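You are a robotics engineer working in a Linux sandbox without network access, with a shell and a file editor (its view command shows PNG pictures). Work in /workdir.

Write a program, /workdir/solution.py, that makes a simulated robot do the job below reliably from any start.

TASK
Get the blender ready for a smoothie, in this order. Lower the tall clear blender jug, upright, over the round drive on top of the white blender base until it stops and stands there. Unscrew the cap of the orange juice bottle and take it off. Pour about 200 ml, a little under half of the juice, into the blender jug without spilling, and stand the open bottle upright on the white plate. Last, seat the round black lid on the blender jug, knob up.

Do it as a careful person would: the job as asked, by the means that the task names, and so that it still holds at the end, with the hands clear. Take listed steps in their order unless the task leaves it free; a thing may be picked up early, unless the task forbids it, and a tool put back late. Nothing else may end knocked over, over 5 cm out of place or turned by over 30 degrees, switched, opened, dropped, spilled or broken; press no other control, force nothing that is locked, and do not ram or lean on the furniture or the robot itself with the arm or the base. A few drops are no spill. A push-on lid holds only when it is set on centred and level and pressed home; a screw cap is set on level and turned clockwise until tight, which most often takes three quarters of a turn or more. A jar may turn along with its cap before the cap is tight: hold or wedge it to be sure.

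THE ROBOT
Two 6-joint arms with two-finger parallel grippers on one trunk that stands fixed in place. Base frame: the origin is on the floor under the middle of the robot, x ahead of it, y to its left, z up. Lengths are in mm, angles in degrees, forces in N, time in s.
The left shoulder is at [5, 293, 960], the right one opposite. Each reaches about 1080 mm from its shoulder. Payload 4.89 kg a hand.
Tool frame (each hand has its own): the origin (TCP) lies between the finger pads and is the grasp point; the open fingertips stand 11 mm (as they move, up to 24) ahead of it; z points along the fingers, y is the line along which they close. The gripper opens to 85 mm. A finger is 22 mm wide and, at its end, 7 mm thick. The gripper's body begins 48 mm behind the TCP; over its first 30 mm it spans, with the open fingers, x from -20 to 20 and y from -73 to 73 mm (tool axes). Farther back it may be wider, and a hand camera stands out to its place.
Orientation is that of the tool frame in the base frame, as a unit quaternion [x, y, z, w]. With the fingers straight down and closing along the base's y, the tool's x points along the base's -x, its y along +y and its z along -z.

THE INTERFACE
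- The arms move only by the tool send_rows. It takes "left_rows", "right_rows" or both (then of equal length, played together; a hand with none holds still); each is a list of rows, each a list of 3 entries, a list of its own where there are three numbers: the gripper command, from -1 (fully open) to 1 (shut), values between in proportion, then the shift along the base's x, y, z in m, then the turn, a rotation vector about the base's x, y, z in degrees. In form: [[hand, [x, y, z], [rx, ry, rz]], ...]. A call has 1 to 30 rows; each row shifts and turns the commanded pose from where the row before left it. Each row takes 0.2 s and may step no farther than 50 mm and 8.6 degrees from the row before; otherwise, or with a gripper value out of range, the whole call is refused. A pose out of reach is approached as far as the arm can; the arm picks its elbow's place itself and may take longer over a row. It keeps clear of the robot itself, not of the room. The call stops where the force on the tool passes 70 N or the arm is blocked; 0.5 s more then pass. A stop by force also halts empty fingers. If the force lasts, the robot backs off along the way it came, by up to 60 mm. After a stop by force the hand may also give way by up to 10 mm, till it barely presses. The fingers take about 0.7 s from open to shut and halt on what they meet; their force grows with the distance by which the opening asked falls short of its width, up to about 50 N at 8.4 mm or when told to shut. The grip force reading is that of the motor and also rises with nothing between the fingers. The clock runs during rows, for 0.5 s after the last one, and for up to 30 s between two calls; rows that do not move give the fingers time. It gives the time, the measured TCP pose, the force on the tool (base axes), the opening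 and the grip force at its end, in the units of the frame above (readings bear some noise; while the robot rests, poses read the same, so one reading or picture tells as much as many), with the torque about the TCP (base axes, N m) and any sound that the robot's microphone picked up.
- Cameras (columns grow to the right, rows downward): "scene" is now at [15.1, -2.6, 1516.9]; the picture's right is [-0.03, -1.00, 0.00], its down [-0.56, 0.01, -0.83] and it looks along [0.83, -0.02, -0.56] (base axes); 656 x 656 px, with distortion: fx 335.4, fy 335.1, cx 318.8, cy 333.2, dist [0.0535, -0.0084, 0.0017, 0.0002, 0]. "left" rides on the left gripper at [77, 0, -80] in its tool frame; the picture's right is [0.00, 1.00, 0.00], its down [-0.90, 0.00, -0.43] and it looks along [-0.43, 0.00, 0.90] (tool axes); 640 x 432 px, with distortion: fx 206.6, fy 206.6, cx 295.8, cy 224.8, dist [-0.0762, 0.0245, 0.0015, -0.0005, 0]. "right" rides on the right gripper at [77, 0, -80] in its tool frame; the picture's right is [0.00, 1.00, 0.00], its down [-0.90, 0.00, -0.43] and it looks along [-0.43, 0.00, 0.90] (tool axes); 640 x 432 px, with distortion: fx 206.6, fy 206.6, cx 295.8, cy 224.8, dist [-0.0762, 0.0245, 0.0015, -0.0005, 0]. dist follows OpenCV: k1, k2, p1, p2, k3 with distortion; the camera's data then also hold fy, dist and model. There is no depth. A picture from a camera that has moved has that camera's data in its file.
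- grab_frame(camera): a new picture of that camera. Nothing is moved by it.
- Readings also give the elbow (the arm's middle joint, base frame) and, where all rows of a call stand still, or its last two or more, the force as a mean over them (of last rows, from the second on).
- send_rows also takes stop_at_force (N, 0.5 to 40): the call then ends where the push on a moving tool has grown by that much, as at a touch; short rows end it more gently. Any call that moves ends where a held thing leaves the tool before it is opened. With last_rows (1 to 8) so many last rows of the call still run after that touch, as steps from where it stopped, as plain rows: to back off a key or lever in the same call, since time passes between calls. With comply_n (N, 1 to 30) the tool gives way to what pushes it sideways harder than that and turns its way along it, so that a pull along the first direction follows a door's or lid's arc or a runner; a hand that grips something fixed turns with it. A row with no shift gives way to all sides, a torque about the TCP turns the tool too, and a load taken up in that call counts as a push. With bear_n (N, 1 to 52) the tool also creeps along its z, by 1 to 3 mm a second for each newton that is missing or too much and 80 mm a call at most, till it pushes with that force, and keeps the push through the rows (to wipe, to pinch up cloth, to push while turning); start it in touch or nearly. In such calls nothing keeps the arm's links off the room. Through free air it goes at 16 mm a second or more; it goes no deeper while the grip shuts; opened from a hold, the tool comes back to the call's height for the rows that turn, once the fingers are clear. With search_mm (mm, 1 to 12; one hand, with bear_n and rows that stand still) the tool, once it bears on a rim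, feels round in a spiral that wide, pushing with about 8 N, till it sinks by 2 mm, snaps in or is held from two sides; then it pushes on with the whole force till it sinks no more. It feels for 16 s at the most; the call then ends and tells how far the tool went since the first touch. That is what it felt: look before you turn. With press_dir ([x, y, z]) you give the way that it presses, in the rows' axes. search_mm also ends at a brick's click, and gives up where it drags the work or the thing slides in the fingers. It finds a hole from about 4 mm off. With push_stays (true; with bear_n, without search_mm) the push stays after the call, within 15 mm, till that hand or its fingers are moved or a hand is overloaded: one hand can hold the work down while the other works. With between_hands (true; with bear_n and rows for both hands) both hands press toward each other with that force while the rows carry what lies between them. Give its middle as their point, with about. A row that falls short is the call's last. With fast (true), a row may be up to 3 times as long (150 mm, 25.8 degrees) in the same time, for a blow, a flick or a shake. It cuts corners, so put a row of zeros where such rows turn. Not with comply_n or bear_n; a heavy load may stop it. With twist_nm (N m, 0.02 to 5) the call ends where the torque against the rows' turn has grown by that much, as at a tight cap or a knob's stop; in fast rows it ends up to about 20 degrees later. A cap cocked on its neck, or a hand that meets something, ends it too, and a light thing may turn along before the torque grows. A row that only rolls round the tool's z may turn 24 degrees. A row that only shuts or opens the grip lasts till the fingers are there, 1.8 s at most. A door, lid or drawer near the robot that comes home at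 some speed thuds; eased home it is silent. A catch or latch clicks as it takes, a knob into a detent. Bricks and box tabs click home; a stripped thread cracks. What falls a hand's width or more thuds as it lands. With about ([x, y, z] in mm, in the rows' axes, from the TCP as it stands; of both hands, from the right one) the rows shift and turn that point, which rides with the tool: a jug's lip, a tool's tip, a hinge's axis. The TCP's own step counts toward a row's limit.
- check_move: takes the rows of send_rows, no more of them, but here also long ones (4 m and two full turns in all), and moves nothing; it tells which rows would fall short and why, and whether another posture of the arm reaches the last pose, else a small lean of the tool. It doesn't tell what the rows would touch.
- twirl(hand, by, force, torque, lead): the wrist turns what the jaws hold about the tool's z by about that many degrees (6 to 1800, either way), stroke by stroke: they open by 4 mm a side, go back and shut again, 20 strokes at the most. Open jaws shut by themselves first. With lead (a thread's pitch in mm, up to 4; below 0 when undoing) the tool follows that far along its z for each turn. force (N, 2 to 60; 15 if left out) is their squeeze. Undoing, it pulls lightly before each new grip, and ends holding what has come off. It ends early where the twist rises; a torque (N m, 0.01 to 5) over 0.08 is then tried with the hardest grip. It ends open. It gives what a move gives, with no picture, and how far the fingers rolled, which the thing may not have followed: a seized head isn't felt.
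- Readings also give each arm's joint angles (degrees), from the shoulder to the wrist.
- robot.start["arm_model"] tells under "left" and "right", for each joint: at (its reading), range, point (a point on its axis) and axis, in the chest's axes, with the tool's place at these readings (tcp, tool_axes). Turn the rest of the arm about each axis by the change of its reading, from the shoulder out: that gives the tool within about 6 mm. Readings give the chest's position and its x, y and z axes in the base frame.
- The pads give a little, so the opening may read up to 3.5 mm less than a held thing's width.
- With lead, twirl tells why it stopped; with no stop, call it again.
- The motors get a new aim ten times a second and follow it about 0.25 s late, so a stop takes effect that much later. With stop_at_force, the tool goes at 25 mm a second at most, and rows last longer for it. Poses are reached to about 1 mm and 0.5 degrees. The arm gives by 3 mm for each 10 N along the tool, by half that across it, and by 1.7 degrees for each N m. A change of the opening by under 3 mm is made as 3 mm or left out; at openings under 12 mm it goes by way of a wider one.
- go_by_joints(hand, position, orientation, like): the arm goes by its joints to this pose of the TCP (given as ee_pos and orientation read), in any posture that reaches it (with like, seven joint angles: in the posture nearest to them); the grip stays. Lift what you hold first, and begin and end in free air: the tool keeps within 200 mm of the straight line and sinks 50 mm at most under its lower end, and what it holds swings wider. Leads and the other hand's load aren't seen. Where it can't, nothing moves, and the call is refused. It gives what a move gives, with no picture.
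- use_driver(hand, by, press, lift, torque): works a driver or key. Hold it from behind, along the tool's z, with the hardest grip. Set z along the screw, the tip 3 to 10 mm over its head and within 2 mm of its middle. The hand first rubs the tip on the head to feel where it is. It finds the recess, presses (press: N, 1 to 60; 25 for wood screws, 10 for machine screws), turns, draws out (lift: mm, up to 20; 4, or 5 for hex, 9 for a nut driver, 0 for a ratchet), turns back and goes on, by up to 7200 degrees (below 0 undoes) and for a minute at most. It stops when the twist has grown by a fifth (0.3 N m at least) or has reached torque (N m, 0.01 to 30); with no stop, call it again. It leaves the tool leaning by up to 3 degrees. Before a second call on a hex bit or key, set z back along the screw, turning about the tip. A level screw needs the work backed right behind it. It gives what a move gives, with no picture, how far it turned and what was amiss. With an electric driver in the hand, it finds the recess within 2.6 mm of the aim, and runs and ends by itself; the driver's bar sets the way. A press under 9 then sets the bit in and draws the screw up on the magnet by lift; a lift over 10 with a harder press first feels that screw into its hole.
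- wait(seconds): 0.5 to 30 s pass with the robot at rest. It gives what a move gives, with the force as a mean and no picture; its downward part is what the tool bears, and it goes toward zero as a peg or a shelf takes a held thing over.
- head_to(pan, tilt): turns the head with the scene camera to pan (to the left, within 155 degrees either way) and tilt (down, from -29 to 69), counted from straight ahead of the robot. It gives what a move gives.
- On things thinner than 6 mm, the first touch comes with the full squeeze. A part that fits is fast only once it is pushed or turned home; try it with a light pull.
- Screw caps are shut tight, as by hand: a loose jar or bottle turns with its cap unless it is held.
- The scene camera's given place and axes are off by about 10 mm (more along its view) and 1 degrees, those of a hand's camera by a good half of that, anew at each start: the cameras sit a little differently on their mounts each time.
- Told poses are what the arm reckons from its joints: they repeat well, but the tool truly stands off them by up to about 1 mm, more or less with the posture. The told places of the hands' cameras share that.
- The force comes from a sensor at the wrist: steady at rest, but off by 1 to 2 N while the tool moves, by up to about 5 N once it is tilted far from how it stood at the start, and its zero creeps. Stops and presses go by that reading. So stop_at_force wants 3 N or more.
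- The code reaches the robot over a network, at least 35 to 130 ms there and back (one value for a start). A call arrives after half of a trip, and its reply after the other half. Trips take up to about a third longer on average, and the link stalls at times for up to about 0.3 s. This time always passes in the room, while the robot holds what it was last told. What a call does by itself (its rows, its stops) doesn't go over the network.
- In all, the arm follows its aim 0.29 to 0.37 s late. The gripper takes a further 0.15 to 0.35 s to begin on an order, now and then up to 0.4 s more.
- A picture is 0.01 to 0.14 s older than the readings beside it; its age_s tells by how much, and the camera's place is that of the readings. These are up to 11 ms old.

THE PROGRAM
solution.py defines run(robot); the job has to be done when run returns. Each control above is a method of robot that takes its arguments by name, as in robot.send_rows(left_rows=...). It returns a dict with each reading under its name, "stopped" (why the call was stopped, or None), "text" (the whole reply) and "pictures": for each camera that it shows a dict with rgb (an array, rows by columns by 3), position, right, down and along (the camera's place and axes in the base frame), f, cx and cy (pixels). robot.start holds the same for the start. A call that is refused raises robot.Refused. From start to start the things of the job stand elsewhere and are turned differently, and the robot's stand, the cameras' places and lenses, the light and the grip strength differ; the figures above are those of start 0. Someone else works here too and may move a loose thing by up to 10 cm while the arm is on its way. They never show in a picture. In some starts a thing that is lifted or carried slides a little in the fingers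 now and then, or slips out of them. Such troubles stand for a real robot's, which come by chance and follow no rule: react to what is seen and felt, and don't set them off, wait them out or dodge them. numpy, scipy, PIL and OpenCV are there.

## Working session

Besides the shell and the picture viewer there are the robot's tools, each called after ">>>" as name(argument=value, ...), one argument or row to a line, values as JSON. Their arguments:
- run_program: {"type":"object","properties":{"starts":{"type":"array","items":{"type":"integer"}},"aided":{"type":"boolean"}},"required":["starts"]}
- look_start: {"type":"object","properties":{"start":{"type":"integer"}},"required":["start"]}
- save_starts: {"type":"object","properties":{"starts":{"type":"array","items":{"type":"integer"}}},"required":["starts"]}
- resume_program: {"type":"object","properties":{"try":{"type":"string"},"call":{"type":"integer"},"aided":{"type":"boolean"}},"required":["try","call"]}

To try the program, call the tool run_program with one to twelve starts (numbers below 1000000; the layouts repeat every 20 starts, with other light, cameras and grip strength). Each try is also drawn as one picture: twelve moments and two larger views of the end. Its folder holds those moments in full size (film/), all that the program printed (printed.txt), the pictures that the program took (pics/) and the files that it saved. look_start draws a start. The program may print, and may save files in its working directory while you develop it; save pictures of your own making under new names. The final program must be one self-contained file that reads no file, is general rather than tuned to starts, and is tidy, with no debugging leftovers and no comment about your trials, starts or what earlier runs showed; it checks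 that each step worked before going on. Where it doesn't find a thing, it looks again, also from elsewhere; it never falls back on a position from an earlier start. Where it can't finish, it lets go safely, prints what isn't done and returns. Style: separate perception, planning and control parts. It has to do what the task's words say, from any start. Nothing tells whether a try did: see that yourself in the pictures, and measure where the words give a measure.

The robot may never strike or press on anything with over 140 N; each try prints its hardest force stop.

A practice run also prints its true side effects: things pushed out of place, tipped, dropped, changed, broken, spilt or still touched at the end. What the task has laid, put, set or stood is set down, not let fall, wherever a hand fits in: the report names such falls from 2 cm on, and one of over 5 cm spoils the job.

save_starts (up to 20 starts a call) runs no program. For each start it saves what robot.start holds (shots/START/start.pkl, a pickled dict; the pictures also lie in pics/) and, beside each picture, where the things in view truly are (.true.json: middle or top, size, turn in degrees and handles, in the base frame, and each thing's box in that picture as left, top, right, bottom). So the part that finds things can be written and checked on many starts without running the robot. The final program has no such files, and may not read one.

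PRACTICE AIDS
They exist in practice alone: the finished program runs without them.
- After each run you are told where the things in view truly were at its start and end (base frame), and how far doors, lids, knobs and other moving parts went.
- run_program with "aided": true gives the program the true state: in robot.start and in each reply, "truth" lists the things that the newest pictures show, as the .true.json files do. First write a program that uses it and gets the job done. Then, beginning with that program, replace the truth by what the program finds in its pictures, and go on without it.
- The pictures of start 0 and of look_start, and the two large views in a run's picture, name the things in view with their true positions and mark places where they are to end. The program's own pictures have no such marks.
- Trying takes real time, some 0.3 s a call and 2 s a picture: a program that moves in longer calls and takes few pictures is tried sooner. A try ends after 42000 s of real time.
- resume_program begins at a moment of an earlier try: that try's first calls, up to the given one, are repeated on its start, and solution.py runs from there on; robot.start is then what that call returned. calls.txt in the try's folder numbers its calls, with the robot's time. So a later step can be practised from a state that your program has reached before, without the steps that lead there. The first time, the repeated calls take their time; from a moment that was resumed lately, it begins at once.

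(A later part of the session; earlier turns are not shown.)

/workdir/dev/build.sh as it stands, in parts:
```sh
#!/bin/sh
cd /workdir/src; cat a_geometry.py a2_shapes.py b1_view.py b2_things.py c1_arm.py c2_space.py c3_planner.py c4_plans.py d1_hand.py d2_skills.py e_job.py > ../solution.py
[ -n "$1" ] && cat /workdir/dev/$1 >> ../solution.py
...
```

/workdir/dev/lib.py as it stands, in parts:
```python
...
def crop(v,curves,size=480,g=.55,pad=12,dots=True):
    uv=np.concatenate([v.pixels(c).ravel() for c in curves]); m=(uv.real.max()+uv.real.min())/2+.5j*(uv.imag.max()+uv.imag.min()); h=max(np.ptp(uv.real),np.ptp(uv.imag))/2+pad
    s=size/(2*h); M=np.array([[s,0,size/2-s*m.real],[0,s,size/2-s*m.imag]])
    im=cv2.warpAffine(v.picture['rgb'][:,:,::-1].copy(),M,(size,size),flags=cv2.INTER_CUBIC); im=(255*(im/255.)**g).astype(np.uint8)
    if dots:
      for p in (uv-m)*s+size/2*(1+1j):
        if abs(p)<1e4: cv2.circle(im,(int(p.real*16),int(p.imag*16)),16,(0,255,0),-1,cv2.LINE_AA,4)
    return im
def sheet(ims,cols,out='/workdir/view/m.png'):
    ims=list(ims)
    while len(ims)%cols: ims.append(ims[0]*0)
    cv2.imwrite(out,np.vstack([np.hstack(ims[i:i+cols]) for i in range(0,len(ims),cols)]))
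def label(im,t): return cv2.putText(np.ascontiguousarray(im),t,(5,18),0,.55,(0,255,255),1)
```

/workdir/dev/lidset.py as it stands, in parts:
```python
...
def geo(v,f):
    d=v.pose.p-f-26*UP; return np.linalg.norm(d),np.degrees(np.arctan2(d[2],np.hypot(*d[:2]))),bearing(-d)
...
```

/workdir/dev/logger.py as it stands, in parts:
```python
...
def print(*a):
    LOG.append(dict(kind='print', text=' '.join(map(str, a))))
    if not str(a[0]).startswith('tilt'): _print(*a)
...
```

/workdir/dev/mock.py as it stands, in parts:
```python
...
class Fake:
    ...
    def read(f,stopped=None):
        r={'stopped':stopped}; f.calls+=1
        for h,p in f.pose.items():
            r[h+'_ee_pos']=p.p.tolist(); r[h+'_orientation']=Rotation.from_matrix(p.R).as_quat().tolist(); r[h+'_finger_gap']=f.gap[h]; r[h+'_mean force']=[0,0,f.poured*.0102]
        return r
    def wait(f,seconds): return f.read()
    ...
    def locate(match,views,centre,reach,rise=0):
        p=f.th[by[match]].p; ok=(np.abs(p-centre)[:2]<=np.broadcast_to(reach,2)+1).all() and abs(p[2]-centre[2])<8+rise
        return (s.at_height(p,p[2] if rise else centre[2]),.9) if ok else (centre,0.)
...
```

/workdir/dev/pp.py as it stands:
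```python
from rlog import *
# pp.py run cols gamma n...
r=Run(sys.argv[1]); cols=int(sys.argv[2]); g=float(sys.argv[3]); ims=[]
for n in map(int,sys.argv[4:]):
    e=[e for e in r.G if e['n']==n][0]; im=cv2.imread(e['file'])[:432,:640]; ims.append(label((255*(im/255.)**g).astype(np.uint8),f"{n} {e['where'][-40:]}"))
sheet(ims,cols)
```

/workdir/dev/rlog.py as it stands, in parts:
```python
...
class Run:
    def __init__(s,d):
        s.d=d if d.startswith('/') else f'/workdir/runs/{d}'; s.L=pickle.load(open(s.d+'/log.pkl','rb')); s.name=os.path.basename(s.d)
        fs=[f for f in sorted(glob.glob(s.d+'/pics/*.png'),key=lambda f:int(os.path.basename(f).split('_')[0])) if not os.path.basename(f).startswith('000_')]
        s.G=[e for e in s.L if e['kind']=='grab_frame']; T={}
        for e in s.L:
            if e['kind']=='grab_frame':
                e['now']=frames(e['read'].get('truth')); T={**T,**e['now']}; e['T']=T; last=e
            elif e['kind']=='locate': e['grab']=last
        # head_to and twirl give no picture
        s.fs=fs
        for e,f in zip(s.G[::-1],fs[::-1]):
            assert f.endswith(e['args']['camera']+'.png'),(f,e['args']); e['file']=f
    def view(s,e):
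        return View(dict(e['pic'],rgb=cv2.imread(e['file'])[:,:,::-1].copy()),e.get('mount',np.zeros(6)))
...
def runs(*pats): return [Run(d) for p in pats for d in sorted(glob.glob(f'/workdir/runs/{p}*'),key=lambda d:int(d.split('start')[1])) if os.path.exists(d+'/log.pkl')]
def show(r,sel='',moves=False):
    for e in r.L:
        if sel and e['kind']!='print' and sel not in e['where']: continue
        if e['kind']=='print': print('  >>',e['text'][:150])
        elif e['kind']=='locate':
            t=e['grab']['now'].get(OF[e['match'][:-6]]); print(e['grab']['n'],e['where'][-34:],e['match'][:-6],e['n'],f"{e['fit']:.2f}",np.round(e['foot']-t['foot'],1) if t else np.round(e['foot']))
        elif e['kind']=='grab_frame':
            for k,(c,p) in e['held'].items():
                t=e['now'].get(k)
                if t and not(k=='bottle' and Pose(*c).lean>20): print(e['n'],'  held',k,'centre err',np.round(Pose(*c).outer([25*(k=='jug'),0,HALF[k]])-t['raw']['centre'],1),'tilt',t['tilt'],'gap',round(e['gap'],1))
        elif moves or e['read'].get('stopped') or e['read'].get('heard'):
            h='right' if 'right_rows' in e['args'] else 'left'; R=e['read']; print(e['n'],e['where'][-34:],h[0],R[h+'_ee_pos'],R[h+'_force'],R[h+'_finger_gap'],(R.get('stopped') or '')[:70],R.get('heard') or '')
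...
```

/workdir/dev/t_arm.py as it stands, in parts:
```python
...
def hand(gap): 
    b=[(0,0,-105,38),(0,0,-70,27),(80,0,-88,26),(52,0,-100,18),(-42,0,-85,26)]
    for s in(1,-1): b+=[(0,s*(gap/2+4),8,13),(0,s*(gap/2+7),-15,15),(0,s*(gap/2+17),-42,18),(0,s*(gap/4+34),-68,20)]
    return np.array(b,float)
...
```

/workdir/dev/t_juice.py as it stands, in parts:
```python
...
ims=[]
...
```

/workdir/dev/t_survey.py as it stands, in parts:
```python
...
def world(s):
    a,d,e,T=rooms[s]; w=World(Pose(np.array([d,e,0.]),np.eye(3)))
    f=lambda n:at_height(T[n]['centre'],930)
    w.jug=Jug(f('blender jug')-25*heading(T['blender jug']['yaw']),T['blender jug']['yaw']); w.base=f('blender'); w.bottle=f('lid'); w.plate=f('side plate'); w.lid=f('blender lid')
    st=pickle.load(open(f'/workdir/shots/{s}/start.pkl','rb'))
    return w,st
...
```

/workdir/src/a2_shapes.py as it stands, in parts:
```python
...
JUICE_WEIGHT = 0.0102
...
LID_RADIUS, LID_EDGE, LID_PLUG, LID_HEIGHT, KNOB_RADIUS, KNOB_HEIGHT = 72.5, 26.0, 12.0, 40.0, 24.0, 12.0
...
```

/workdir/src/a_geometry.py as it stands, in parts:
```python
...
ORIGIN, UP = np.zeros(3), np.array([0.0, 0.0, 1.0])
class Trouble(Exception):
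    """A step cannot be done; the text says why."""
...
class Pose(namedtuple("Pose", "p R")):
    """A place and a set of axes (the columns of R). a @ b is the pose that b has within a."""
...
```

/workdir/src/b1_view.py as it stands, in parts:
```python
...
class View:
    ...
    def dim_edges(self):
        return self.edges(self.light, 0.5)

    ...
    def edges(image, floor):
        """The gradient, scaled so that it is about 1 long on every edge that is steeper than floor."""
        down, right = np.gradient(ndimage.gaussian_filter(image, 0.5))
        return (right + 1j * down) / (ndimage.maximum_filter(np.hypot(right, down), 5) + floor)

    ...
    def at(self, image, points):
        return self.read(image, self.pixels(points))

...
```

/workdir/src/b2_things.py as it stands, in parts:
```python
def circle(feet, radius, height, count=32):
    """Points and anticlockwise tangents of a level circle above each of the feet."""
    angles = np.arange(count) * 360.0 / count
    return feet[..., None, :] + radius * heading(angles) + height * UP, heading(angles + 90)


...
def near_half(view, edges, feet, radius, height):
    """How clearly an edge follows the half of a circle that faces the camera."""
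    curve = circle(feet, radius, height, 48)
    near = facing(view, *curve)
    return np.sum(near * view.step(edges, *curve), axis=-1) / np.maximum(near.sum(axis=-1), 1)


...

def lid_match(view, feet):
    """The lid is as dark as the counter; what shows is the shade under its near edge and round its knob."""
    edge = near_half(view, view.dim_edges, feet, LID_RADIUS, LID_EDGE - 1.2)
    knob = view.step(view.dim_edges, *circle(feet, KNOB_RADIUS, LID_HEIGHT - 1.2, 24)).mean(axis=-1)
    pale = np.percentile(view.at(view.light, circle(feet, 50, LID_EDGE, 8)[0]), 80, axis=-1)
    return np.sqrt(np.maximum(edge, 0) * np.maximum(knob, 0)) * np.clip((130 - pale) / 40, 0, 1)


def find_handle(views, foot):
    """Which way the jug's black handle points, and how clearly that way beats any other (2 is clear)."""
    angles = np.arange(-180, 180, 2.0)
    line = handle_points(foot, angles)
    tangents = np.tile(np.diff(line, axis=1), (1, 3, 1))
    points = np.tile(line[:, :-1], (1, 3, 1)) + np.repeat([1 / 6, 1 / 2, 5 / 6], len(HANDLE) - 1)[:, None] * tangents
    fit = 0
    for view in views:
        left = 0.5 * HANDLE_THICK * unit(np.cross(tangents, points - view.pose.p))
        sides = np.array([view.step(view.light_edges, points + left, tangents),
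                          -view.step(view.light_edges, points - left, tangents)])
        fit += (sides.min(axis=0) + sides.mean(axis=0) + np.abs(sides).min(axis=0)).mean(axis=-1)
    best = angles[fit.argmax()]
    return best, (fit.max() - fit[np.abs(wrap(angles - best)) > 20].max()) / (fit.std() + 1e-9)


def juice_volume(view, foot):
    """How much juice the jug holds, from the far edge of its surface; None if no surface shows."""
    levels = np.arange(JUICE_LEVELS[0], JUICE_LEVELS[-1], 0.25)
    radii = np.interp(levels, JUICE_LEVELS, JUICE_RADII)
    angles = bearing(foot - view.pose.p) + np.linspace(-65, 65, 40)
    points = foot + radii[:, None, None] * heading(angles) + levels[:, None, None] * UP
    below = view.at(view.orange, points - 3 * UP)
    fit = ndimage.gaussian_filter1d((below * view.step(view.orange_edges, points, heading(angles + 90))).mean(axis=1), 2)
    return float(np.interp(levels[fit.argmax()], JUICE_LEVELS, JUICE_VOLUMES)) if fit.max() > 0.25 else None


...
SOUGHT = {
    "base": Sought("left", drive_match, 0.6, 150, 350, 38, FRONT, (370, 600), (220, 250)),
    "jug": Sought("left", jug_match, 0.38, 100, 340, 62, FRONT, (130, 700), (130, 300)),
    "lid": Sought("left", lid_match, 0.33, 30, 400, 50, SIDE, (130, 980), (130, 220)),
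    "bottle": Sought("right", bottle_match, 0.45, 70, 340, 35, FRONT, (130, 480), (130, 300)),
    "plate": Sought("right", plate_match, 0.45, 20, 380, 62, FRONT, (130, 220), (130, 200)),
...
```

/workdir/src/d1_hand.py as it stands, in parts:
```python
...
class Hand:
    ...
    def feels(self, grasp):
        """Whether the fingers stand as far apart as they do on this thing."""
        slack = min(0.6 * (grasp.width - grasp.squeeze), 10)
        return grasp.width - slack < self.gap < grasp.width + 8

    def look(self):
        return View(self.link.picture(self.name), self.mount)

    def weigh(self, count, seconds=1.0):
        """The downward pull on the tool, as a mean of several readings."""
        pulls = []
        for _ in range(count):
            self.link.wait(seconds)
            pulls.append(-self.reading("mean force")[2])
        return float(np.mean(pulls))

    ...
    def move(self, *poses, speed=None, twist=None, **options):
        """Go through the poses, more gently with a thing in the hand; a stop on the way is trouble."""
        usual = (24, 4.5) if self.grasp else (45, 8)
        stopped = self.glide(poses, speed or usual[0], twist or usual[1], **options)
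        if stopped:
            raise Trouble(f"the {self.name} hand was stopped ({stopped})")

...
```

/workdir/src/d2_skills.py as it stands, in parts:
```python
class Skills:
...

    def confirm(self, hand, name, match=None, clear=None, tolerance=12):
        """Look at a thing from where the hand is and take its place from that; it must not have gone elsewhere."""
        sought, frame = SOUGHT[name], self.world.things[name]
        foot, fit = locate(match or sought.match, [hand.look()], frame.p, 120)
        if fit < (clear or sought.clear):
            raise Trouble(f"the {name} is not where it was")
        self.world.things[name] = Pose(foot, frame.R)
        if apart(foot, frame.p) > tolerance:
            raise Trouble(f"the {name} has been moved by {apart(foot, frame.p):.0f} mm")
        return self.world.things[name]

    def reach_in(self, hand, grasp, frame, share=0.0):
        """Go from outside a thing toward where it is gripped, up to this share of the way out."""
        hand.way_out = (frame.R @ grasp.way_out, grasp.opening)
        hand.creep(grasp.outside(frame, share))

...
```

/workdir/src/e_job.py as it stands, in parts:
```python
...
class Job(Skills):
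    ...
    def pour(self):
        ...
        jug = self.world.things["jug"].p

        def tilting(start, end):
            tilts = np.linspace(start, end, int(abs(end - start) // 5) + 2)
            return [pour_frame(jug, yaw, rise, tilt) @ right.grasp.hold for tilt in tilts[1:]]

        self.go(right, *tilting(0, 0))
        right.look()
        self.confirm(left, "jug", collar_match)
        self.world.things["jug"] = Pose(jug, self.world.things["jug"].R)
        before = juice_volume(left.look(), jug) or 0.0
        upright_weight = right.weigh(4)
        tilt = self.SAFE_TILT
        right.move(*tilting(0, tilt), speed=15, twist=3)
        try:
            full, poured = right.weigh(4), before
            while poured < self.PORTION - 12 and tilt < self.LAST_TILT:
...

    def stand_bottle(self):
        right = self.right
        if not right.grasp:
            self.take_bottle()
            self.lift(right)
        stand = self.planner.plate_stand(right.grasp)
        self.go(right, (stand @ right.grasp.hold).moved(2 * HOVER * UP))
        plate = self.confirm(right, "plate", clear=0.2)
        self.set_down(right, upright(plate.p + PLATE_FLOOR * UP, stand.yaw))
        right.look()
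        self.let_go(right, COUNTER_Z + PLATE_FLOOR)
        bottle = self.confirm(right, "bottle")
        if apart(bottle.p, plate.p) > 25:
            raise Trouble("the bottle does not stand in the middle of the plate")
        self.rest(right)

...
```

View /workdir/view/m.png

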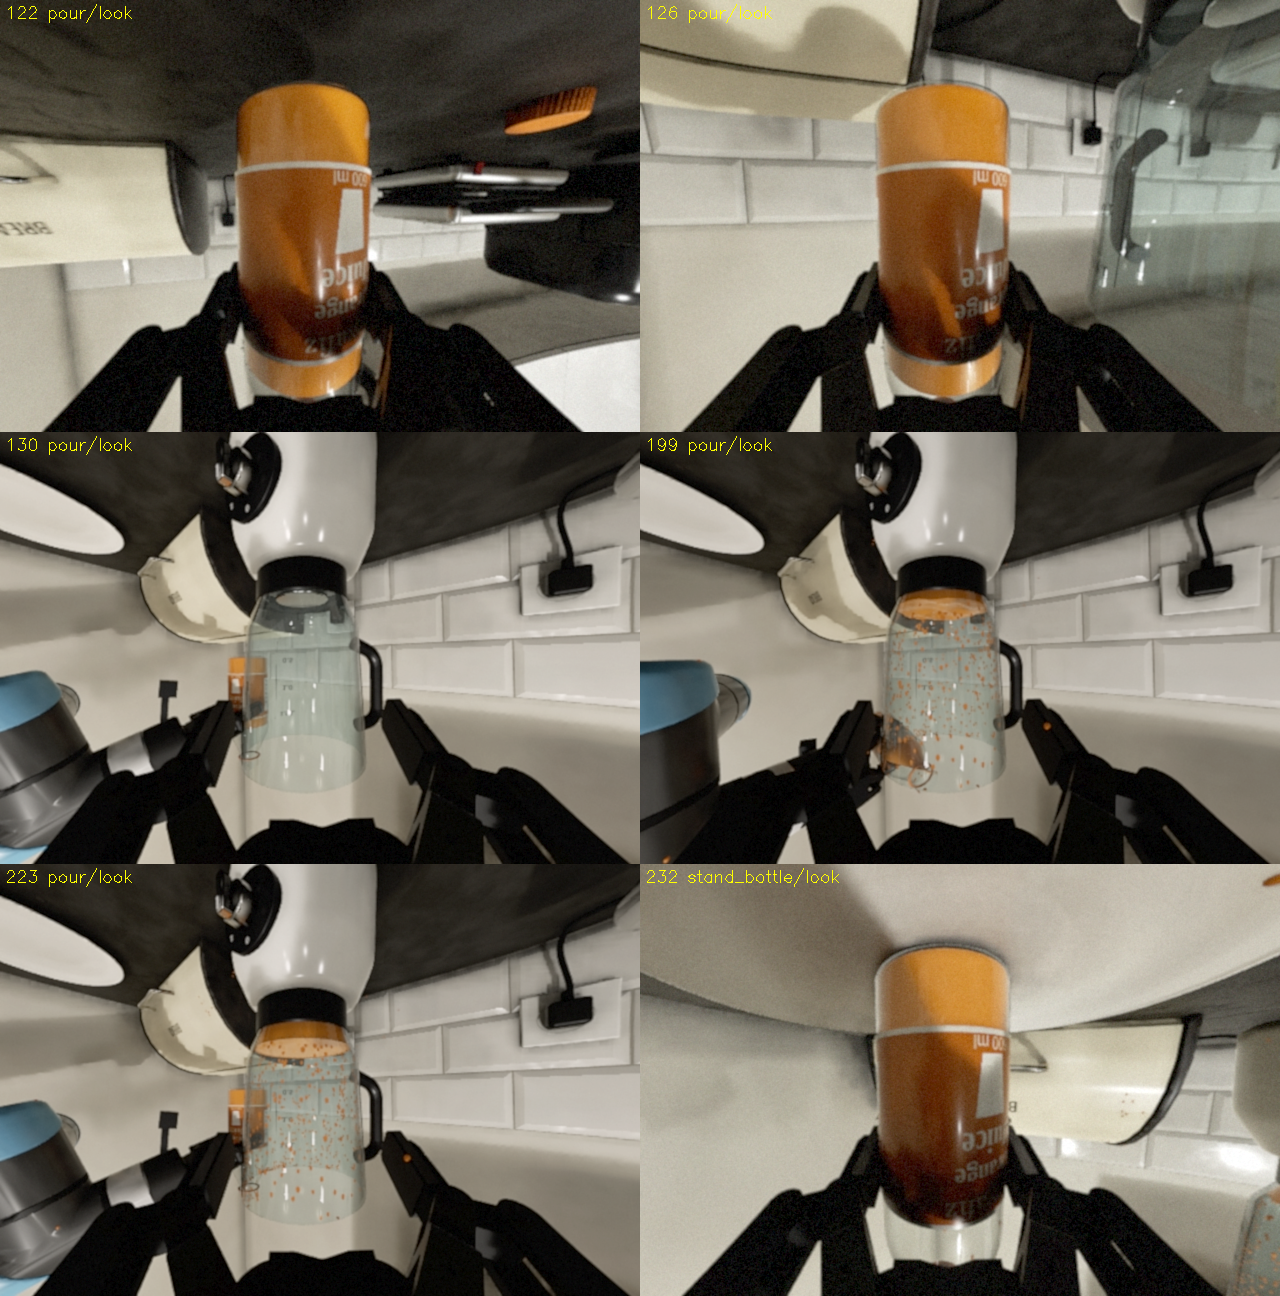

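```bash
cd /workdir/src; cat > ../dev/ed.py <<'E'
import os
os.chdir('/workdir/src')
def sub(f,a,b):
    s=open(f).read(); assert s.count(a)==1,(f,a,s.count(a)); open(f,'w').write(s.replace(a,b))
def cut(f,a,b,new):
    s=open(f).read(); assert s.count(a)==1,(f,a,s.count(a)); i=s.index(a); j=s.index(b,i+1) if b else len(s); open(f,'w').write(s[:i]+new+s[j:])
E
cd ../dev; python3 - <<'E'
from ed import *
sub('b1_view.py','return self.edges(self.light, 0.5)','return self.edges(np.log(self.light + 4), 0.03)')
cut('b2_things.py','def lid_match','def find_handle','''def lid_match(view, feet):
    """The lid is as dark as the counter; what shows is the shade under its near edge and under its knob's."""
    edge = near_half(view, view.dim_edges, feet, LID_RADIUS, LID_EDGE - 2)
    knob = near_half(view, view.dim_edges, feet, KNOB_RADIUS, LID_HEIGHT - 2)
    pale = np.percentile(view.at(view.light, circle(feet, 50, LID_EDGE, 8)[0]), 80, axis=-1)
    return np.sqrt(np.maximum(edge, 0) * np.maximum(knob, 0)) * np.clip((130 - pale) / 40, 0, 1)


''')
sub('b2_things.py','below = view.at(view.orange, points - 3 * UP)','below = np.minimum(4 * view.at(view.orange, points - 3 * UP), 1)')
sub('b2_things.py','lid_match, 0.33','lid_match, 0.35')
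cut('d2_skills.py','    def confirm','    def reach_in','''    def confirm(self, hand, name, match=None, clear=None):
        """Look at a thing from where the hand is and take its place from that; it must not have gone elsewhere."""
        sought, frame, views = SOUGHT[name], self.world.things[name], [hand.look()]
        foot, fit = locate(match or sought.match, views, frame.p, 12)
        rival = locate(match or sought.match, views, frame.p, 120)[1]
        if fit < max(0.85 * rival, clear or 0.85 * sought.clear):
            raise Trouble(f"the {name} is not where it was")
        self.world.things[name] = Pose(foot, frame.R)
        return self.world.things[name]

''')
cut('e_job.py','        self.confirm(left, "jug", collar_match)','    def stand_bottle','''        poured = start = juice_volume(left.look(), jug) or 0.0
        upright_weight = right.weigh(4)
        tilt = self.SAFE_TILT
        right.move(*tilting(0, tilt), speed=15, twist=3)
        try:
            full = right.weigh(4)
            while poured < self.PORTION - 15 and tilt < self.LAST_TILT:
                step = float(np.clip(0.5 * (self.PORTION - poured) / self.ML_PER_DEGREE, 0.5, 2.0))
                right.move(*tilting(tilt, tilt + step), speed=6, twist=1)
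                tilt += step
                self.link.wait(2)
                weighed = start + (full - right.weigh(2)) / JUICE_WEIGHT
                seen = juice_volume(left.look(), jug)
                poured = weighed if seen is None else max(seen, weighed - 60)
                print(f"tilt {tilt:.1f} weighed {weighed:.0f} seen {seen}")
        finally:
            if right.feels(right.grasp):
                right.move(*tilting(tilt, self.SAFE_TILT), speed=12, twist=3)
                print(f"tilted weighed {start + (full - right.weigh(4)) / JUICE_WEIGHT:.0f}")
                right.move(*tilting(self.SAFE_TILT, 0), speed=15, twist=3)
        weighed = start + (upright_weight - right.weigh(4)) / JUICE_WEIGHT
        seen = juice_volume(left.look(), jug)
        print(f"The jug holds about {seen} ml by its level and {weighed:.0f} ml by weight.")

''')
sub('rlog.py'.join(['../dev/','']),"elif e['kind']=='locate':\n            t=","elif e['kind']=='locate' and not (np.ndim(e['reach'])==0 and e['reach']==120 and not moves):\n            t=")
sub('../dev/rlog.py',"        elif moves or e['read']","        elif e['kind']=='locate': pass\n        elif moves or e['read']")
E
cd ..; dev/build.sh; python3 dev/mock.py 1 6; dev/build.sh logger.py
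```

```text
1 2s calls 221 pics 59 rows 845 ['take the jug:handle 32/d1', 'seat the jug:base 34/d0', 'take the bottle:joints 44/d0', 'unscrew the cap:other arm 22/d0', 'put the cap down:sandwich press 37/d2', 'pour:jug 13/d0', 'watch the jug:jug 55/d18', 'stand the bottle on the plate:joints 32/d1', 'take the lid:beaker 43/d2', 'seat the lid:cupboard 54/d0'] []
6 1s calls 220 pics 59 rows 825 ['take the jug:bread bin 29/d6', 'seat the jug:bread bin 26/d3', 'take the bottle:joints 47/d1', 'unscrew the cap:other arm 23/d0', 'put the cap down:base 59/d2', 'pour:jug 13/d0', 'watch the jug:jug 55/d18', 'stand the bottle on the plate:joints 33/d0', 'take the lid:cupboard 72/d2', 'seat the lid:cupboard 72/d0'] []
```

>>> run_program(
  starts=[2,3,16],
  aided=true,
)

```text
start 2: the program ran to its end; ended at 455 s after 272 calls; force stops 0; side effects: none; picture: runs/016_start2/film.png
truly, at the start (base frame, mm): blender jug middle [596.0, 136.0, 1033.0], turned -2.0 degrees; blender middle [815.0, -14.0, 1005.0], turned -74.0 degrees; orange juice bottle middle [595.0, -5.0, 1029.0], turned -85.0 degrees; side plate middle [648.0, -330.0, 940.0], turned 2.0 degrees; blender lid middle [589.0, 369.0, 949.0], turned -18.0 degrees; lid middle [595.0, -5.0, 1123.0], turned -85.0 degrees
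truly, at the end (base frame, mm): blender jug middle [838.0, -25.0, 1183.0], turned -21.0 degrees; blender middle [815.0, -14.0, 1005.0], turned -74.0 degrees; orange juice bottle middle [652.0, -332.0, 1035.0], turned -114.0 degrees; side plate middle [648.0, -330.0, 940.0], turned 2.0 degrees; blender lid middle [816.0, -16.0, 1292.0], turned -83.0 degrees; lid middle [638.0, 193.0, 938.0], turned 137.0 degrees; sandwich press switch middle [719.0, 260.0, 958.0], turned to -7.0 degrees (shut -7.0, open 7.0); cereal beaker middle [610.0, 570.0, 985.0], turned 90.0 degrees; blender speed dial middle [726.0, -40.0, 1015.0], turned to 0.0 degrees (shut 0.0, open 120.0); bread bin lid middle [835.0, -370.0, 1046.0], turned to -0.0 degrees (shut 0.0, open 78.0); sandwich press plate middle [833.0, 370.0, 1023.0], turned to -0.0 degrees (shut 0.0, open 100.0)
truly, parts that move: blender drive turns from 0 (shut) to 180 (open) degrees: 0 at the start, 0 to 0 on the way, -0 at the end; blender speed dial turns from 0 (shut) to 120 (open) degrees: 0 at the start, 0 to 0 on the way, 0 at the end; bread bin lid turns from 0 (shut) to 78 (open) degrees: -0 at the start, -0 to -0 on the way, -0 at the end; sandwich press plate turns from 0 (shut) to 100 (open) degrees: -0 at the start, -0 to -0 on the way, -0 at the end; sandwich press switch turns from -7 (shut) to 7 (open) degrees: -7 at the start, -7 to -7 on the way, -7 at the end; bakeware cupboard left door turns from 0 (shut) to 100 (open) degrees: 0 at the start, 0 to 0 on the way, 0 at the end; air fryer timer dial turns from 0 (shut) to 270 (open) degrees: 0 at the start, 0 to 0 on the way, 0 at the end; air fryer basket slides from 0 (shut) to 195 (open) mm: 0 at the start, 0 to 0 on the way, 0 at the end
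The jug holds about 202.76315789473685 ml by its level and 106 ml by weight.
The blender is ready.

start 3: the program ran to its end; ended at 266 s after 190 calls; force stops 0; side effects: none; picture: runs/016_start3/film.png
truly, at the start (base frame, mm): blender jug middle [609.0, 146.0, 1033.0], turned -114.0 degrees; blender middle [820.0, -20.0, 1005.0], turned -90.0 degrees; orange juice bottle middle [612.0, -45.0, 1029.0], turned 109.0 degrees; side plate middle [615.0, -368.0, 940.0], turned -82.0 degrees; blender lid middle [597.0, 391.0, 949.0], turned 65.0 degrees; lid middle [612.0, -45.0, 1123.0], turned 109.0 degrees
truly, at the end (base frame, mm): blender jug middle [801.0, -5.0, 1183.0], turned 138.0 degrees; blender middle [820.0, -20.0, 1005.0], turned -90.0 degrees; orange juice bottle middle [612.0, -45.0, 1029.0], turned 109.0 degrees; side plate middle [615.0, -368.0, 940.0], turned -82.0 degrees; blender lid middle [597.0, 391.0, 949.0], turned 65.0 degrees; lid middle [612.0, -45.0, 1123.0], turned 109.0 degrees; sandwich press switch middle [719.0, 260.0, 958.0], turned to -7.0 degrees (shut -7.0, open 7.0); cereal beaker middle [610.0, 570.0, 985.0], turned 90.0 degrees
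truly, parts that move: blender drive turns from 0 (shut) to 180 (open) degrees: 0 at the start, 0 to 0 on the way, -0 at the end; bread bin lid turns from 0 (shut) to 78 (open) degrees: -0 at the start, -0 to -0 on the way, -0 at the end; blender speed dial turns from 0 (shut) to 120 (open) degrees: 0 at the start, 0 to 0 on the way, 0 at the end; sandwich press switch turns from -7 (shut) to 7 (open) degrees: -7 at the start, -7 to -7 on the way, -7 at the end; sandwich press plate turns from 0 (shut) to 100 (open) degrees: -0 at the start, -0 to -0 on the way, -0 at the end
Trying again: the bottle is not where it was.
Trying again: the bottle is not where it was.
Trying again: the bottle is not where it was.
Trying again: the bottle is not where it was.
Giving up: the bottle is not where it was. Not done: take the cap off the bottle; pour 200 ml of juice into the jug; stand the bottle on the plate; seat the lid on the jug.

start 16: the program ran to its end; ended at 135 s after 90 calls; force stops 0; side effects: none; picture: runs/016_start16/film.png
truly, at the start (base frame, mm): blender jug middle [509.0, 76.0, 1033.0], turned 4.0 degrees; blender middle [875.0, 96.0, 1005.0], turned 160.0 degrees; orange juice bottle middle [496.0, -147.0, 1029.0], turned -126.0 degrees; side plate middle [512.0, -327.0, 940.0], turned -99.0 degrees; blender lid middle [495.0, 328.0, 949.0], turned 106.0 degrees; lid middle [496.0, -147.0, 1123.0], turned -126.0 degrees
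truly, at the end (base frame, mm): blender jug middle [591.0, 72.0, 1033.0], turned 4.0 degrees; blender middle [875.0, 96.0, 1005.0], turned 160.0 degrees; orange juice bottle middle [496.0, -147.0, 1029.0], turned -126.0 degrees; side plate middle [512.0, -327.0, 940.0], turned -99.0 degrees; blender lid middle [495.0, 328.0, 949.0], turned 106.0 degrees; lid middle [496.0, -147.0, 1123.0], turned -126.0 degrees; sandwich press switch middle [619.0, 260.0, 958.0], turned to -7.0 degrees (shut -7.0, open 7.0); cereal beaker middle [510.0, 570.0, 985.0], turned 90.0 degrees
truly, parts that move: bread bin lid turns from 0 (shut) to 78 (open) degrees: -0 at the start, -0 to -0 on the way, -0 at the end; sandwich press switch turns from -7 (shut) to 7 (open) degrees: -7 at the start, -7 to -7 on the way, -7 at the end; sandwich press plate turns from 0 (shut) to 100 (open) degrees: -0 at the start, -0 to -0 on the way, -0 at the end; blender drive turns from 0 (shut) to 180 (open) degrees: -0 at the start, -0 to -0 on the way, -0 at the end; blender speed dial turns from 0 (shut) to 120 (open) degrees: 0 at the start, 0 to 0 on the way, 0 at the end
Trying again: the base is not where it was.
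Trying again: the base is not where it was.
Trying again: the base is not where it was.
Trying again: the base is not where it was.
Giving up: the base is not where it was. Not done: stand the jug on the blender base; take the cap off the bottle; pour 200 ml of juice into the jug; stand the bottle on the plate; seat the lid on the jug.
```

```bash
cd /workdir; python3 dev/rlog.py 016 seat_lid | cut -c1-130
```

```text
== 016_start2
  >> tilt 64.0 weighed -38 seen None
  >> tilt 66.0 weighed -3 seen None
  >> tilt 68.0 weighed 12 seen None
  >> tilt 70.0 weighed 96 seen None
  >> tilt 72.0 weighed 12 seen None
  >> tilt 74.0 weighed -30 seen None
  >> tilt 76.0 weighed 13 seen None
  >> tilt 78.0 weighed 14 seen 43.94736842105263
  >> tilt 80.0 weighed 49 seen 81.97368421052632
  >> tilt 82.0 weighed 123 seen 128.94736842105263
  >> tilt 84.0 weighed 131 seen 178.1578947368421
  >> tilt 84.6 weighed 160 seen 191.57894736842107
  >> tilted weighed 201
  >> The jug holds about 202.76315789473685 ml by its level and 106 ml by weight.
238 seat_lid/take_lid/find lid 1 0.59 [0.3 2.4 0.5]
241 seat_lid/take_lid/find lid 2 0.62 [0.3 3.  0.5]
244 seat_lid/take_lid/confirm lid 1 0.58 [-0.5  2.5  0.5]
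248 seat_lid/take_lid/confirm lid 1 0.47 [-1.6  0.9  0.5]
251 seat_lid/take_lid/confirm lid 1 0.38 [ 0.  -1.8  0.5]
255   held lid centre err [-1.1 -0.9  0. ] tilt 0 gap 51.5
259   held lid centre err [-0.4  0.2  0.8] tilt 5 gap 51.5
261 seat_lid/set_down/touch_down l [808.5, -13.9, 1325.5] [0.1, 0.5, 1.8] 51.2 stopped in row 29 (left hand): the force on the too
262 seat_lid/set_down/touch_down l [808.2, -13.9, 1325.7] [-0.5, 0.1, 2.2] 51.2 stopped in row 5 (left hand): the force on the too
266   held lid centre err [-2.1  0.3  0.7] tilt 0 gap 51.2
  >> The blender is ready.
== 016_start3
  >> Trying again: the bottle is not where it was.
  >> Trying again: the bottle is not where it was.
  >> Trying again: the bottle is not where it was.
  >> Trying again: the bottle is not where it was.
  >> Giving up: the bottle is not where it was. Not done: take the cap off the bottle; pour 200 ml of juice into the jug; stand th
== 016_start16
  >> Trying again: the base is not where it was.
  >> Trying again: the base is not where it was.
  >> Trying again: the base is not where it was.
  >> Trying again: the base is not where it was.
  >> Giving up: the base is not where it was. Not done: stand the jug on the blender base; take the cap off the bottle; pour 200 m
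```

```bash
cd /workdir; python3 dev/rlog.py 016_start3 take_bottle | cut -c1-100 | head -22; python3 dev/rlog.py 016_start16 | cut -c1-100 | head -32;  python3 dev/rlog.py 016_start2 | grep -v '>> tilt' | cut -c1-100 | head -48
```

```text
== 016_start3
81 open_bottle/take_bottle/find bottle 1 0.57 [-0.6 -0.   0. ]
84 open_bottle/take_bottle/find bottle 2 0.63 [-0.1 -0.3  0. ]
87 open_bottle/take_bottle/confirm bottle 1 0.48 [0.6 0.9 0. ]
90 open_bottle/take_bottle/confirm bottle 1 0.44 [-0.4  0.9  0. ]
93 open_bottle/take_bottle/confirm bottle 1 0.41 [-0.8  0.6  0. ]
96 open_bottle/take_bottle/confirm bottle 1 0.31 [-1.5 -0.   0. ]
  >> Trying again: the bottle is not where it was.
103 open_bottle/take_bottle/find bottle 1 0.56 [-0.2  0.6  0. ]
106 open_bottle/take_bottle/find bottle 2 0.62 [ 0.3 -0.2  0. ]
109 open_bottle/take_bottle/confirm bottle 1 0.49 [0.1 0.5 0. ]
112 open_bottle/take_bottle/confirm bottle 1 0.45 [-0.7 -0.   0. ]
115 open_bottle/take_bottle/confirm bottle 1 0.41 [-0.9  0.7  0. ]
118 open_bottle/take_bottle/confirm bottle 1 0.31 [-1.4  0.4  0. ]
  >> Trying again: the bottle is not where it was.
125 open_bottle/take_bottle/find bottle 1 0.57 [0.2 0.4 0. ]
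128 open_bottle/take_bottle/find bottle 2 0.63 [ 0.2 -0.2  0. ]
131 open_bottle/take_bottle/confirm bottle 1 0.51 [-0.   0.8  0. ]
134 open_bottle/take_bottle/confirm bottle 1 0.45 [-0.7  0.4  0. ]
137 open_bottle/take_bottle/confirm bottle 1 0.41 [-0.6  0.8  0. ]
140 open_bottle/take_bottle/confirm bottle 1 0.30 [-1.6  0.7  0. ]
  >> Trying again: the bottle is not where it was.
== 016_start16
10 survey/find bottle 1 0.68 [-0.7  1.6  0. ]
13 survey/find bottle 2 0.69 [-0.7  1.5  0. ]
17 survey/find plate 1 0.85 [2.2 1.1 0. ]
20 survey/find plate 2 0.80 [1.7 0.1 0. ]
27 survey/find lid 1 0.47 [2.  0.9 0.5]
30 survey/find lid 2 0.54 [2.  0.6 0.5]
33 survey/find drive 1 0.85 [3.3 1.1 0. ]
36 survey/find drive 2 0.86 [2.3 0.5 0. ]
40 seat_jug/take_jug/find jug 1 0.64 [ 0.9  0.1 -0.3]
43 seat_jug/take_jug/find jug 2 0.61 [ 0.6  0.4 -0.3]
49 seat_jug/take_jug/confirm jug 1 0.51 [ 0.6  0.4 -0.3]
54 seat_jug/take_jug/confirm hub 1 0.49 [ 0.  -0.  -0.3]
58   held jug centre err [-2.5 -3.7  1.4] tilt 3 gap 8.3
62   held jug centre err [0.4 0.1 0.1] tilt 1 gap 8.3
62 seat_jug/confirm drive 1 0.00 [-12.8 -14.7   0. ]
  >> Trying again: the base is not where it was.
66   held jug centre err [-0.2 -0.   0.4] tilt 1 gap 8.3
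66 seat_jug/confirm drive 1 0.00 [-12.8 -14.7   0. ]
  >> Trying again: the base is not where it was.
70   held jug centre err [-0.5 -0.2  0.4] tilt 1 gap 8.3
70 seat_jug/confirm drive 1 0.00 [-12.9 -14.8   0. ]
  >> Trying again: the base is not where it was.
74   held jug centre err [-0.5 -0.5  0.3] tilt 0 gap 8.3
74 seat_jug/confirm drive 1 0.00 [-12.8 -14.7   0. ]
  >> Trying again: the base is not where it was.
78   held jug centre err [ 0.1 -0.3  0.4] tilt 0 gap 8.3
78 seat_jug/confirm drive 1 0.00 [-12.9 -14.7   0. ]
  >> Giving up: the base is not where it was. Not done: stand the jug on the blender base; take the 
83 ve_up/put_away/set_down/touch_down l [566.0, 138.5, 1130.0] [-1.6, -3.5, -4.1] 8.3 stopped in row
84 ve_up/put_away/set_down/touch_down l [566.8, 138.2, 1130.0] [-1.8, -3.8, -3.0] 8.3 stopped in row
== 016_start2
9 survey/find bottle 1 0.68 [0.8 0.3 0. ]
13 survey/find bottle 2 0.64 [0. 1. 0.]
16 survey/find plate 1 0.85 [3.7 0.  0. ]
19 survey/find plate 2 0.75 [ 2.4 -2.1  0. ]
26 survey/find lid 1 0.70 [1.1 2.5 0.5]
29 survey/find lid 2 0.64 [0.6 3.  0.5]
32 survey/find drive 1 0.87 [ 2.  -0.2  0. ]
35 survey/find drive 2 0.81 [ 1.7 -0.8  0. ]
39 seat_jug/take_jug/find jug 1 0.68 [-0.3  0.4 -0.3]
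42 seat_jug/take_jug/find jug 2 0.62 [-0.8  0.2 -0.3]
48 seat_jug/take_jug/confirm jug 1 0.46 [ 0.3  0.8 -0.3]
53 seat_jug/take_jug/confirm hub 1 0.59 [-0.   0.1 -0.3]
57   held jug centre err [0.1 4.9 1.8] tilt 3 gap 7.2
61   held jug centre err [0.3 1.4 0.5] tilt 1 gap 7.5
61 seat_jug/confirm drive 1 0.80 [ 0.4 -0.8  0. ]
64   held jug centre err [0.4 1.3 0.5] tilt 1 gap 7.5
67   held jug centre err [-0.3  1.3  0.2] tilt 0 gap 7.5
69 seat_jug/set_down/touch_down l [777.8, -69.4, 1273.8] [-0.1, -0.5, -4.1] 7.5 stopped in row 17 (l
70 seat_jug/set_down/touch_down l [777.8, -69.3, 1273.8] [-0.2, -0.3, -4.4] 7.5 stopped in row 5 (le
72   held jug centre err [-0.6  1.6 -0.1] tilt 0 gap 7.5
76 seat_jug/confirm jug 1 0.74 [-0.1  0.4 -0.3]
82 open_bottle/take_bottle/find bottle 1 0.72 [3.3 0.7 0. ]
85 open_bottle/take_bottle/find bottle 2 0.57 [-0.5  0.2  0. ]
88 open_bottle/take_bottle/confirm bottle 1 0.67 [1.8 1.1 0. ]
91 open_bottle/take_bottle/confirm bottle 1 0.59 [0.8 0.9 0. ]
94 open_bottle/take_bottle/confirm bottle 1 0.53 [-0.1  0.8  0. ]
97 open_bottle/take_bottle/confirm bottle 1 0.40 [-0.3  1.9  0. ]
101   held bottle centre err [-1.   0.5  0. ] tilt 0 gap 85.2
101 open_bottle/unscrew_cap cap 1 0.54 [-1.1  0.  -1. ]
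105 open_bottle/unscrew_cap/twirl l [595.4, -4.4, 1145.6] [-0.2, -0.6, 1.0] 39.2 it has come off its
110   held cap centre err [ 0.4 -0.1 -1. ] tilt 1 gap 39.2
110   held bottle centre err [-1.   0.3 -0.2] tilt 0 gap 39.2
114 ottle/put_away/set_down/touch_down l [638.3, 193.5, 953.5] [1.0, -0.4, 1.4] 39.2 stopped in row 
115 ottle/put_away/set_down/touch_down l [638.3, 193.5, 953.5] [1.1, -0.3, 1.2] 39.2 stopped in row 
122   held bottle centre err [-1.1 -0.4 -0.4] tilt 0 gap 62.8
126   held bottle centre err [-0.5 -0.2 -1. ] tilt 0 gap 62.8
128   held bottle centre err [-0.5 -0.2 -1. ] tilt 0 gap 85.2
221   held bottle centre err [-0.3 -0.2 -0.9] tilt 0 gap 85.2
  >> The jug holds about 202.76315789473685 ml by its level and 106 ml by weight.
225   held bottle centre err [-0.7  0.1 -1.2] tilt 0 gap 62.8
225 stand_bottle/confirm plate 1 0.30 [ 2.7 -0.7  0. ]
227 stand_bottle/set_down/touch_down r [646.5, -330.5, 1026.0] [2.2, -3.6, 2.0] 62.8 stopped in row 
228 stand_bottle/set_down/touch_down r [646.5, -330.5, 1026.0] [2.0, -3.9, 2.4] 62.8 stopped in row 
230   held bottle centre err [-0.8  0.7 -0.6] tilt 0 gap 62.8
234 stand_bottle/confirm bottle 1 0.56 [2.3 0.  0. ]
238 seat_lid/take_lid/find lid 1 0.59 [0.3 2.4 0.5]
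241 seat_lid/take_lid/find lid 2 0.62 [0.3 3.  0.5]
```

```bash
cd /workdir; python3 dev/pp.py 016_start3 2 0.7 87 96; cp view/m.png view/a.png; python3 dev/pp.py 016_start16 2 0.7 54 62; cp view/m.png view/b.png; python3 dev/pp.py 016_start2 2 0.6 255 259 266 270;  python3 -c "
import cv2,numpy as np
cv2.imwrite('view/m.png',np.vstack([cv2.imread('view/'+f+'.png') for f in 'abm']))"
```

```text
(no output)
```

View /workdir/view/m.png

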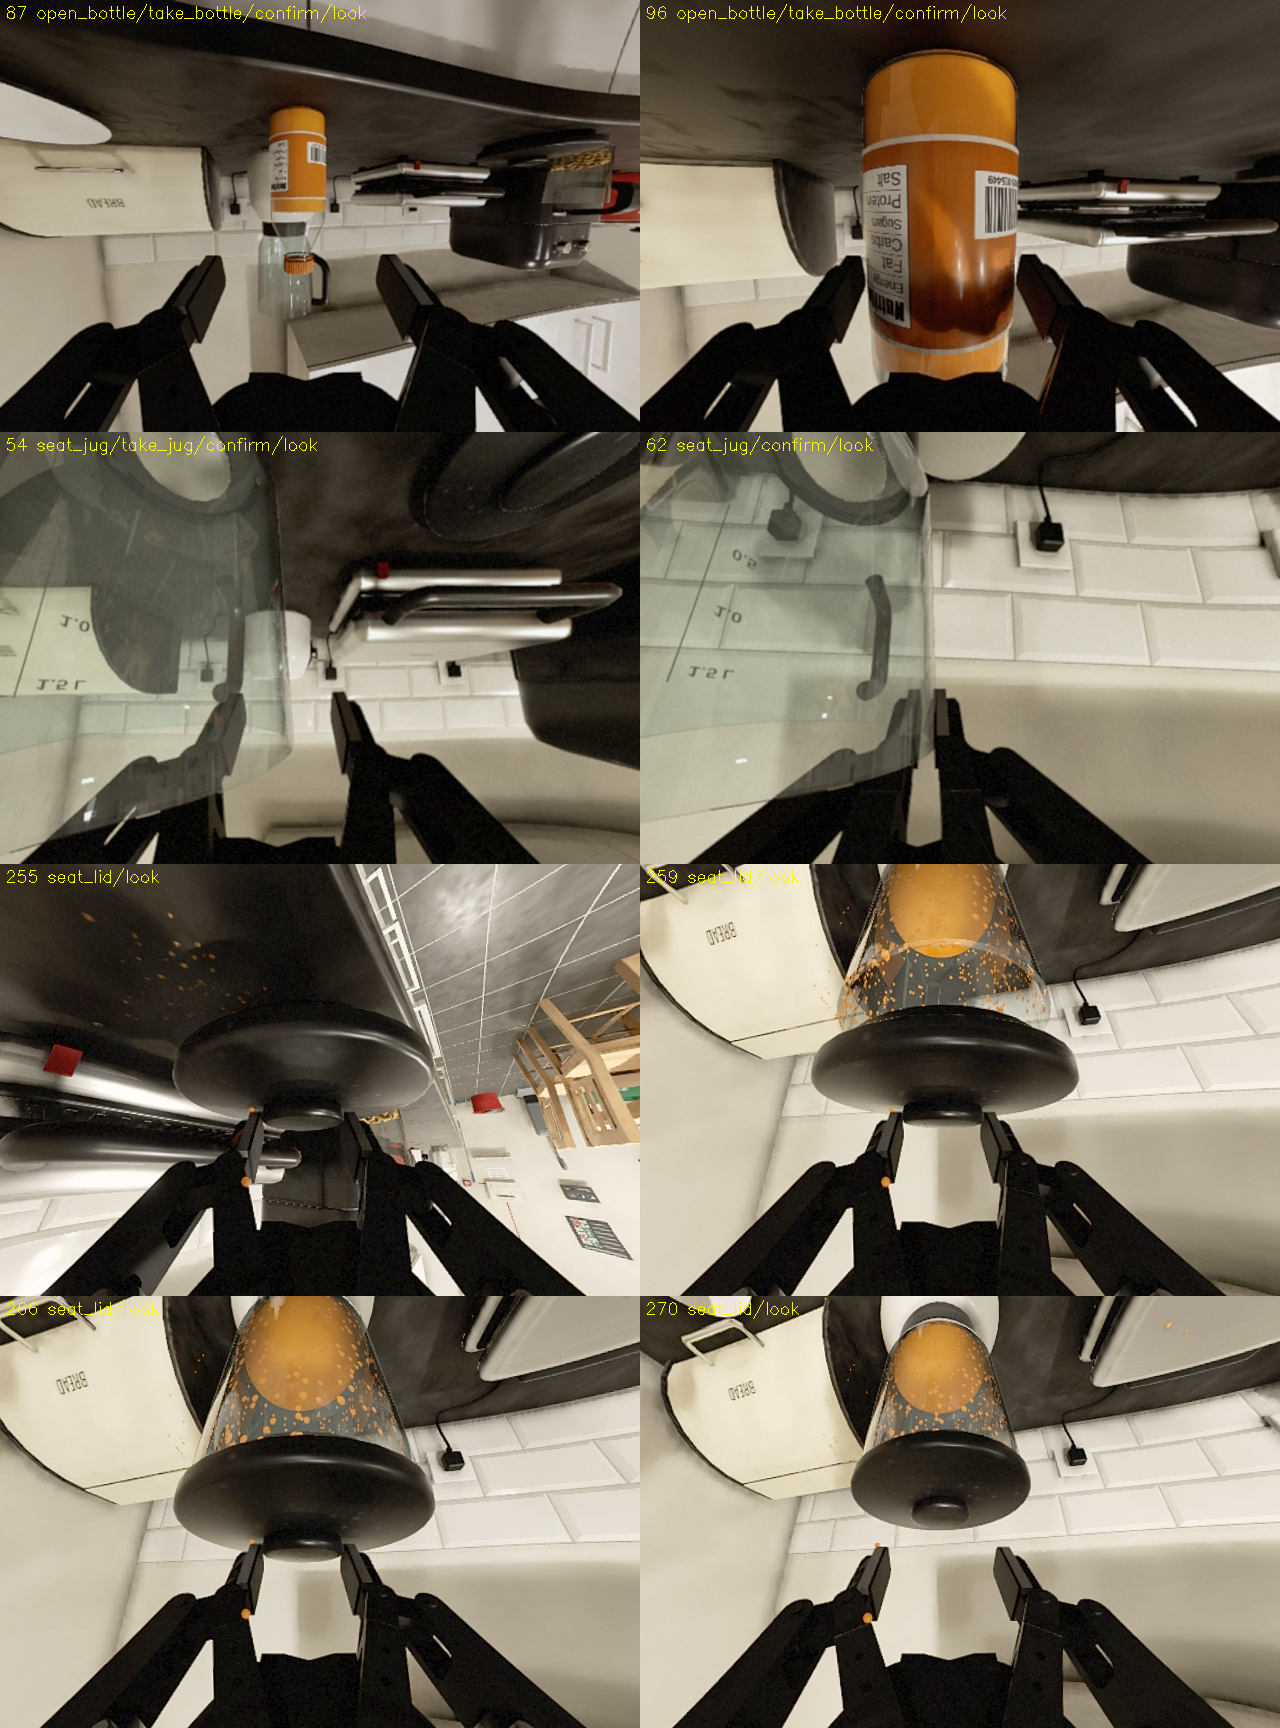

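```bash
cd /workdir/dev; cat > t_lid6.py <<'E'
from lidset import *
r=runs('016_start2')[0]; ims=[]
for n in (259,266,270):
    g=[e for e in r.G if e['n']==n][0]; v=r.view(g); t=g['now']['lid']; f=t['foot']; print(t['raw'], g['held'].get('lid',[[0]])[0][0])
    cs=[circle(f,72.5,24,24)[0],circle(f,72.5,12,24)[0],circle(f,62,0,24)[0],circle(f,24,39,12)[0]]
    ims.append(label(crop(v,cs,600,.5,pad=6)[130:470],f'{n} {np.round(geo(v,f))}'))
sheet(ims,2)
E
python3 t_lid6.py
```

```text
{'name': 'blender lid', 'centre': [815.0, -16.0, 1328.0], 'size': [148.0, 144.0, 39.0], 'yaw': -82.0, 'tilt': 5, 'foot_top_z': [1301.0, 1356.0], 'handles': [[816.0, -17.0, 1342.0]]} [ 814.63  -15.94 1309.34]
{'name': 'blender lid', 'centre': [816.0, -16.0, 1292.0], 'size': [148.0, 144.0, 39.0], 'yaw': -83.0, 'tilt': 0, 'foot_top_z': [1273.0, 1312.0], 'handles': [[816.0, -16.0, 1306.0]]} [ 813.86  -15.82 1273.21]
{'name': 'blender lid', 'centre': [816.0, -16.0, 1292.0], 'size': [148.0, 144.0, 39.0], 'yaw': -83.0, 'tilt': 0, 'foot_top_z': [1273.0, 1312.0], 'handles': [[816.0, -16.0, 1306.0]]} 0
```

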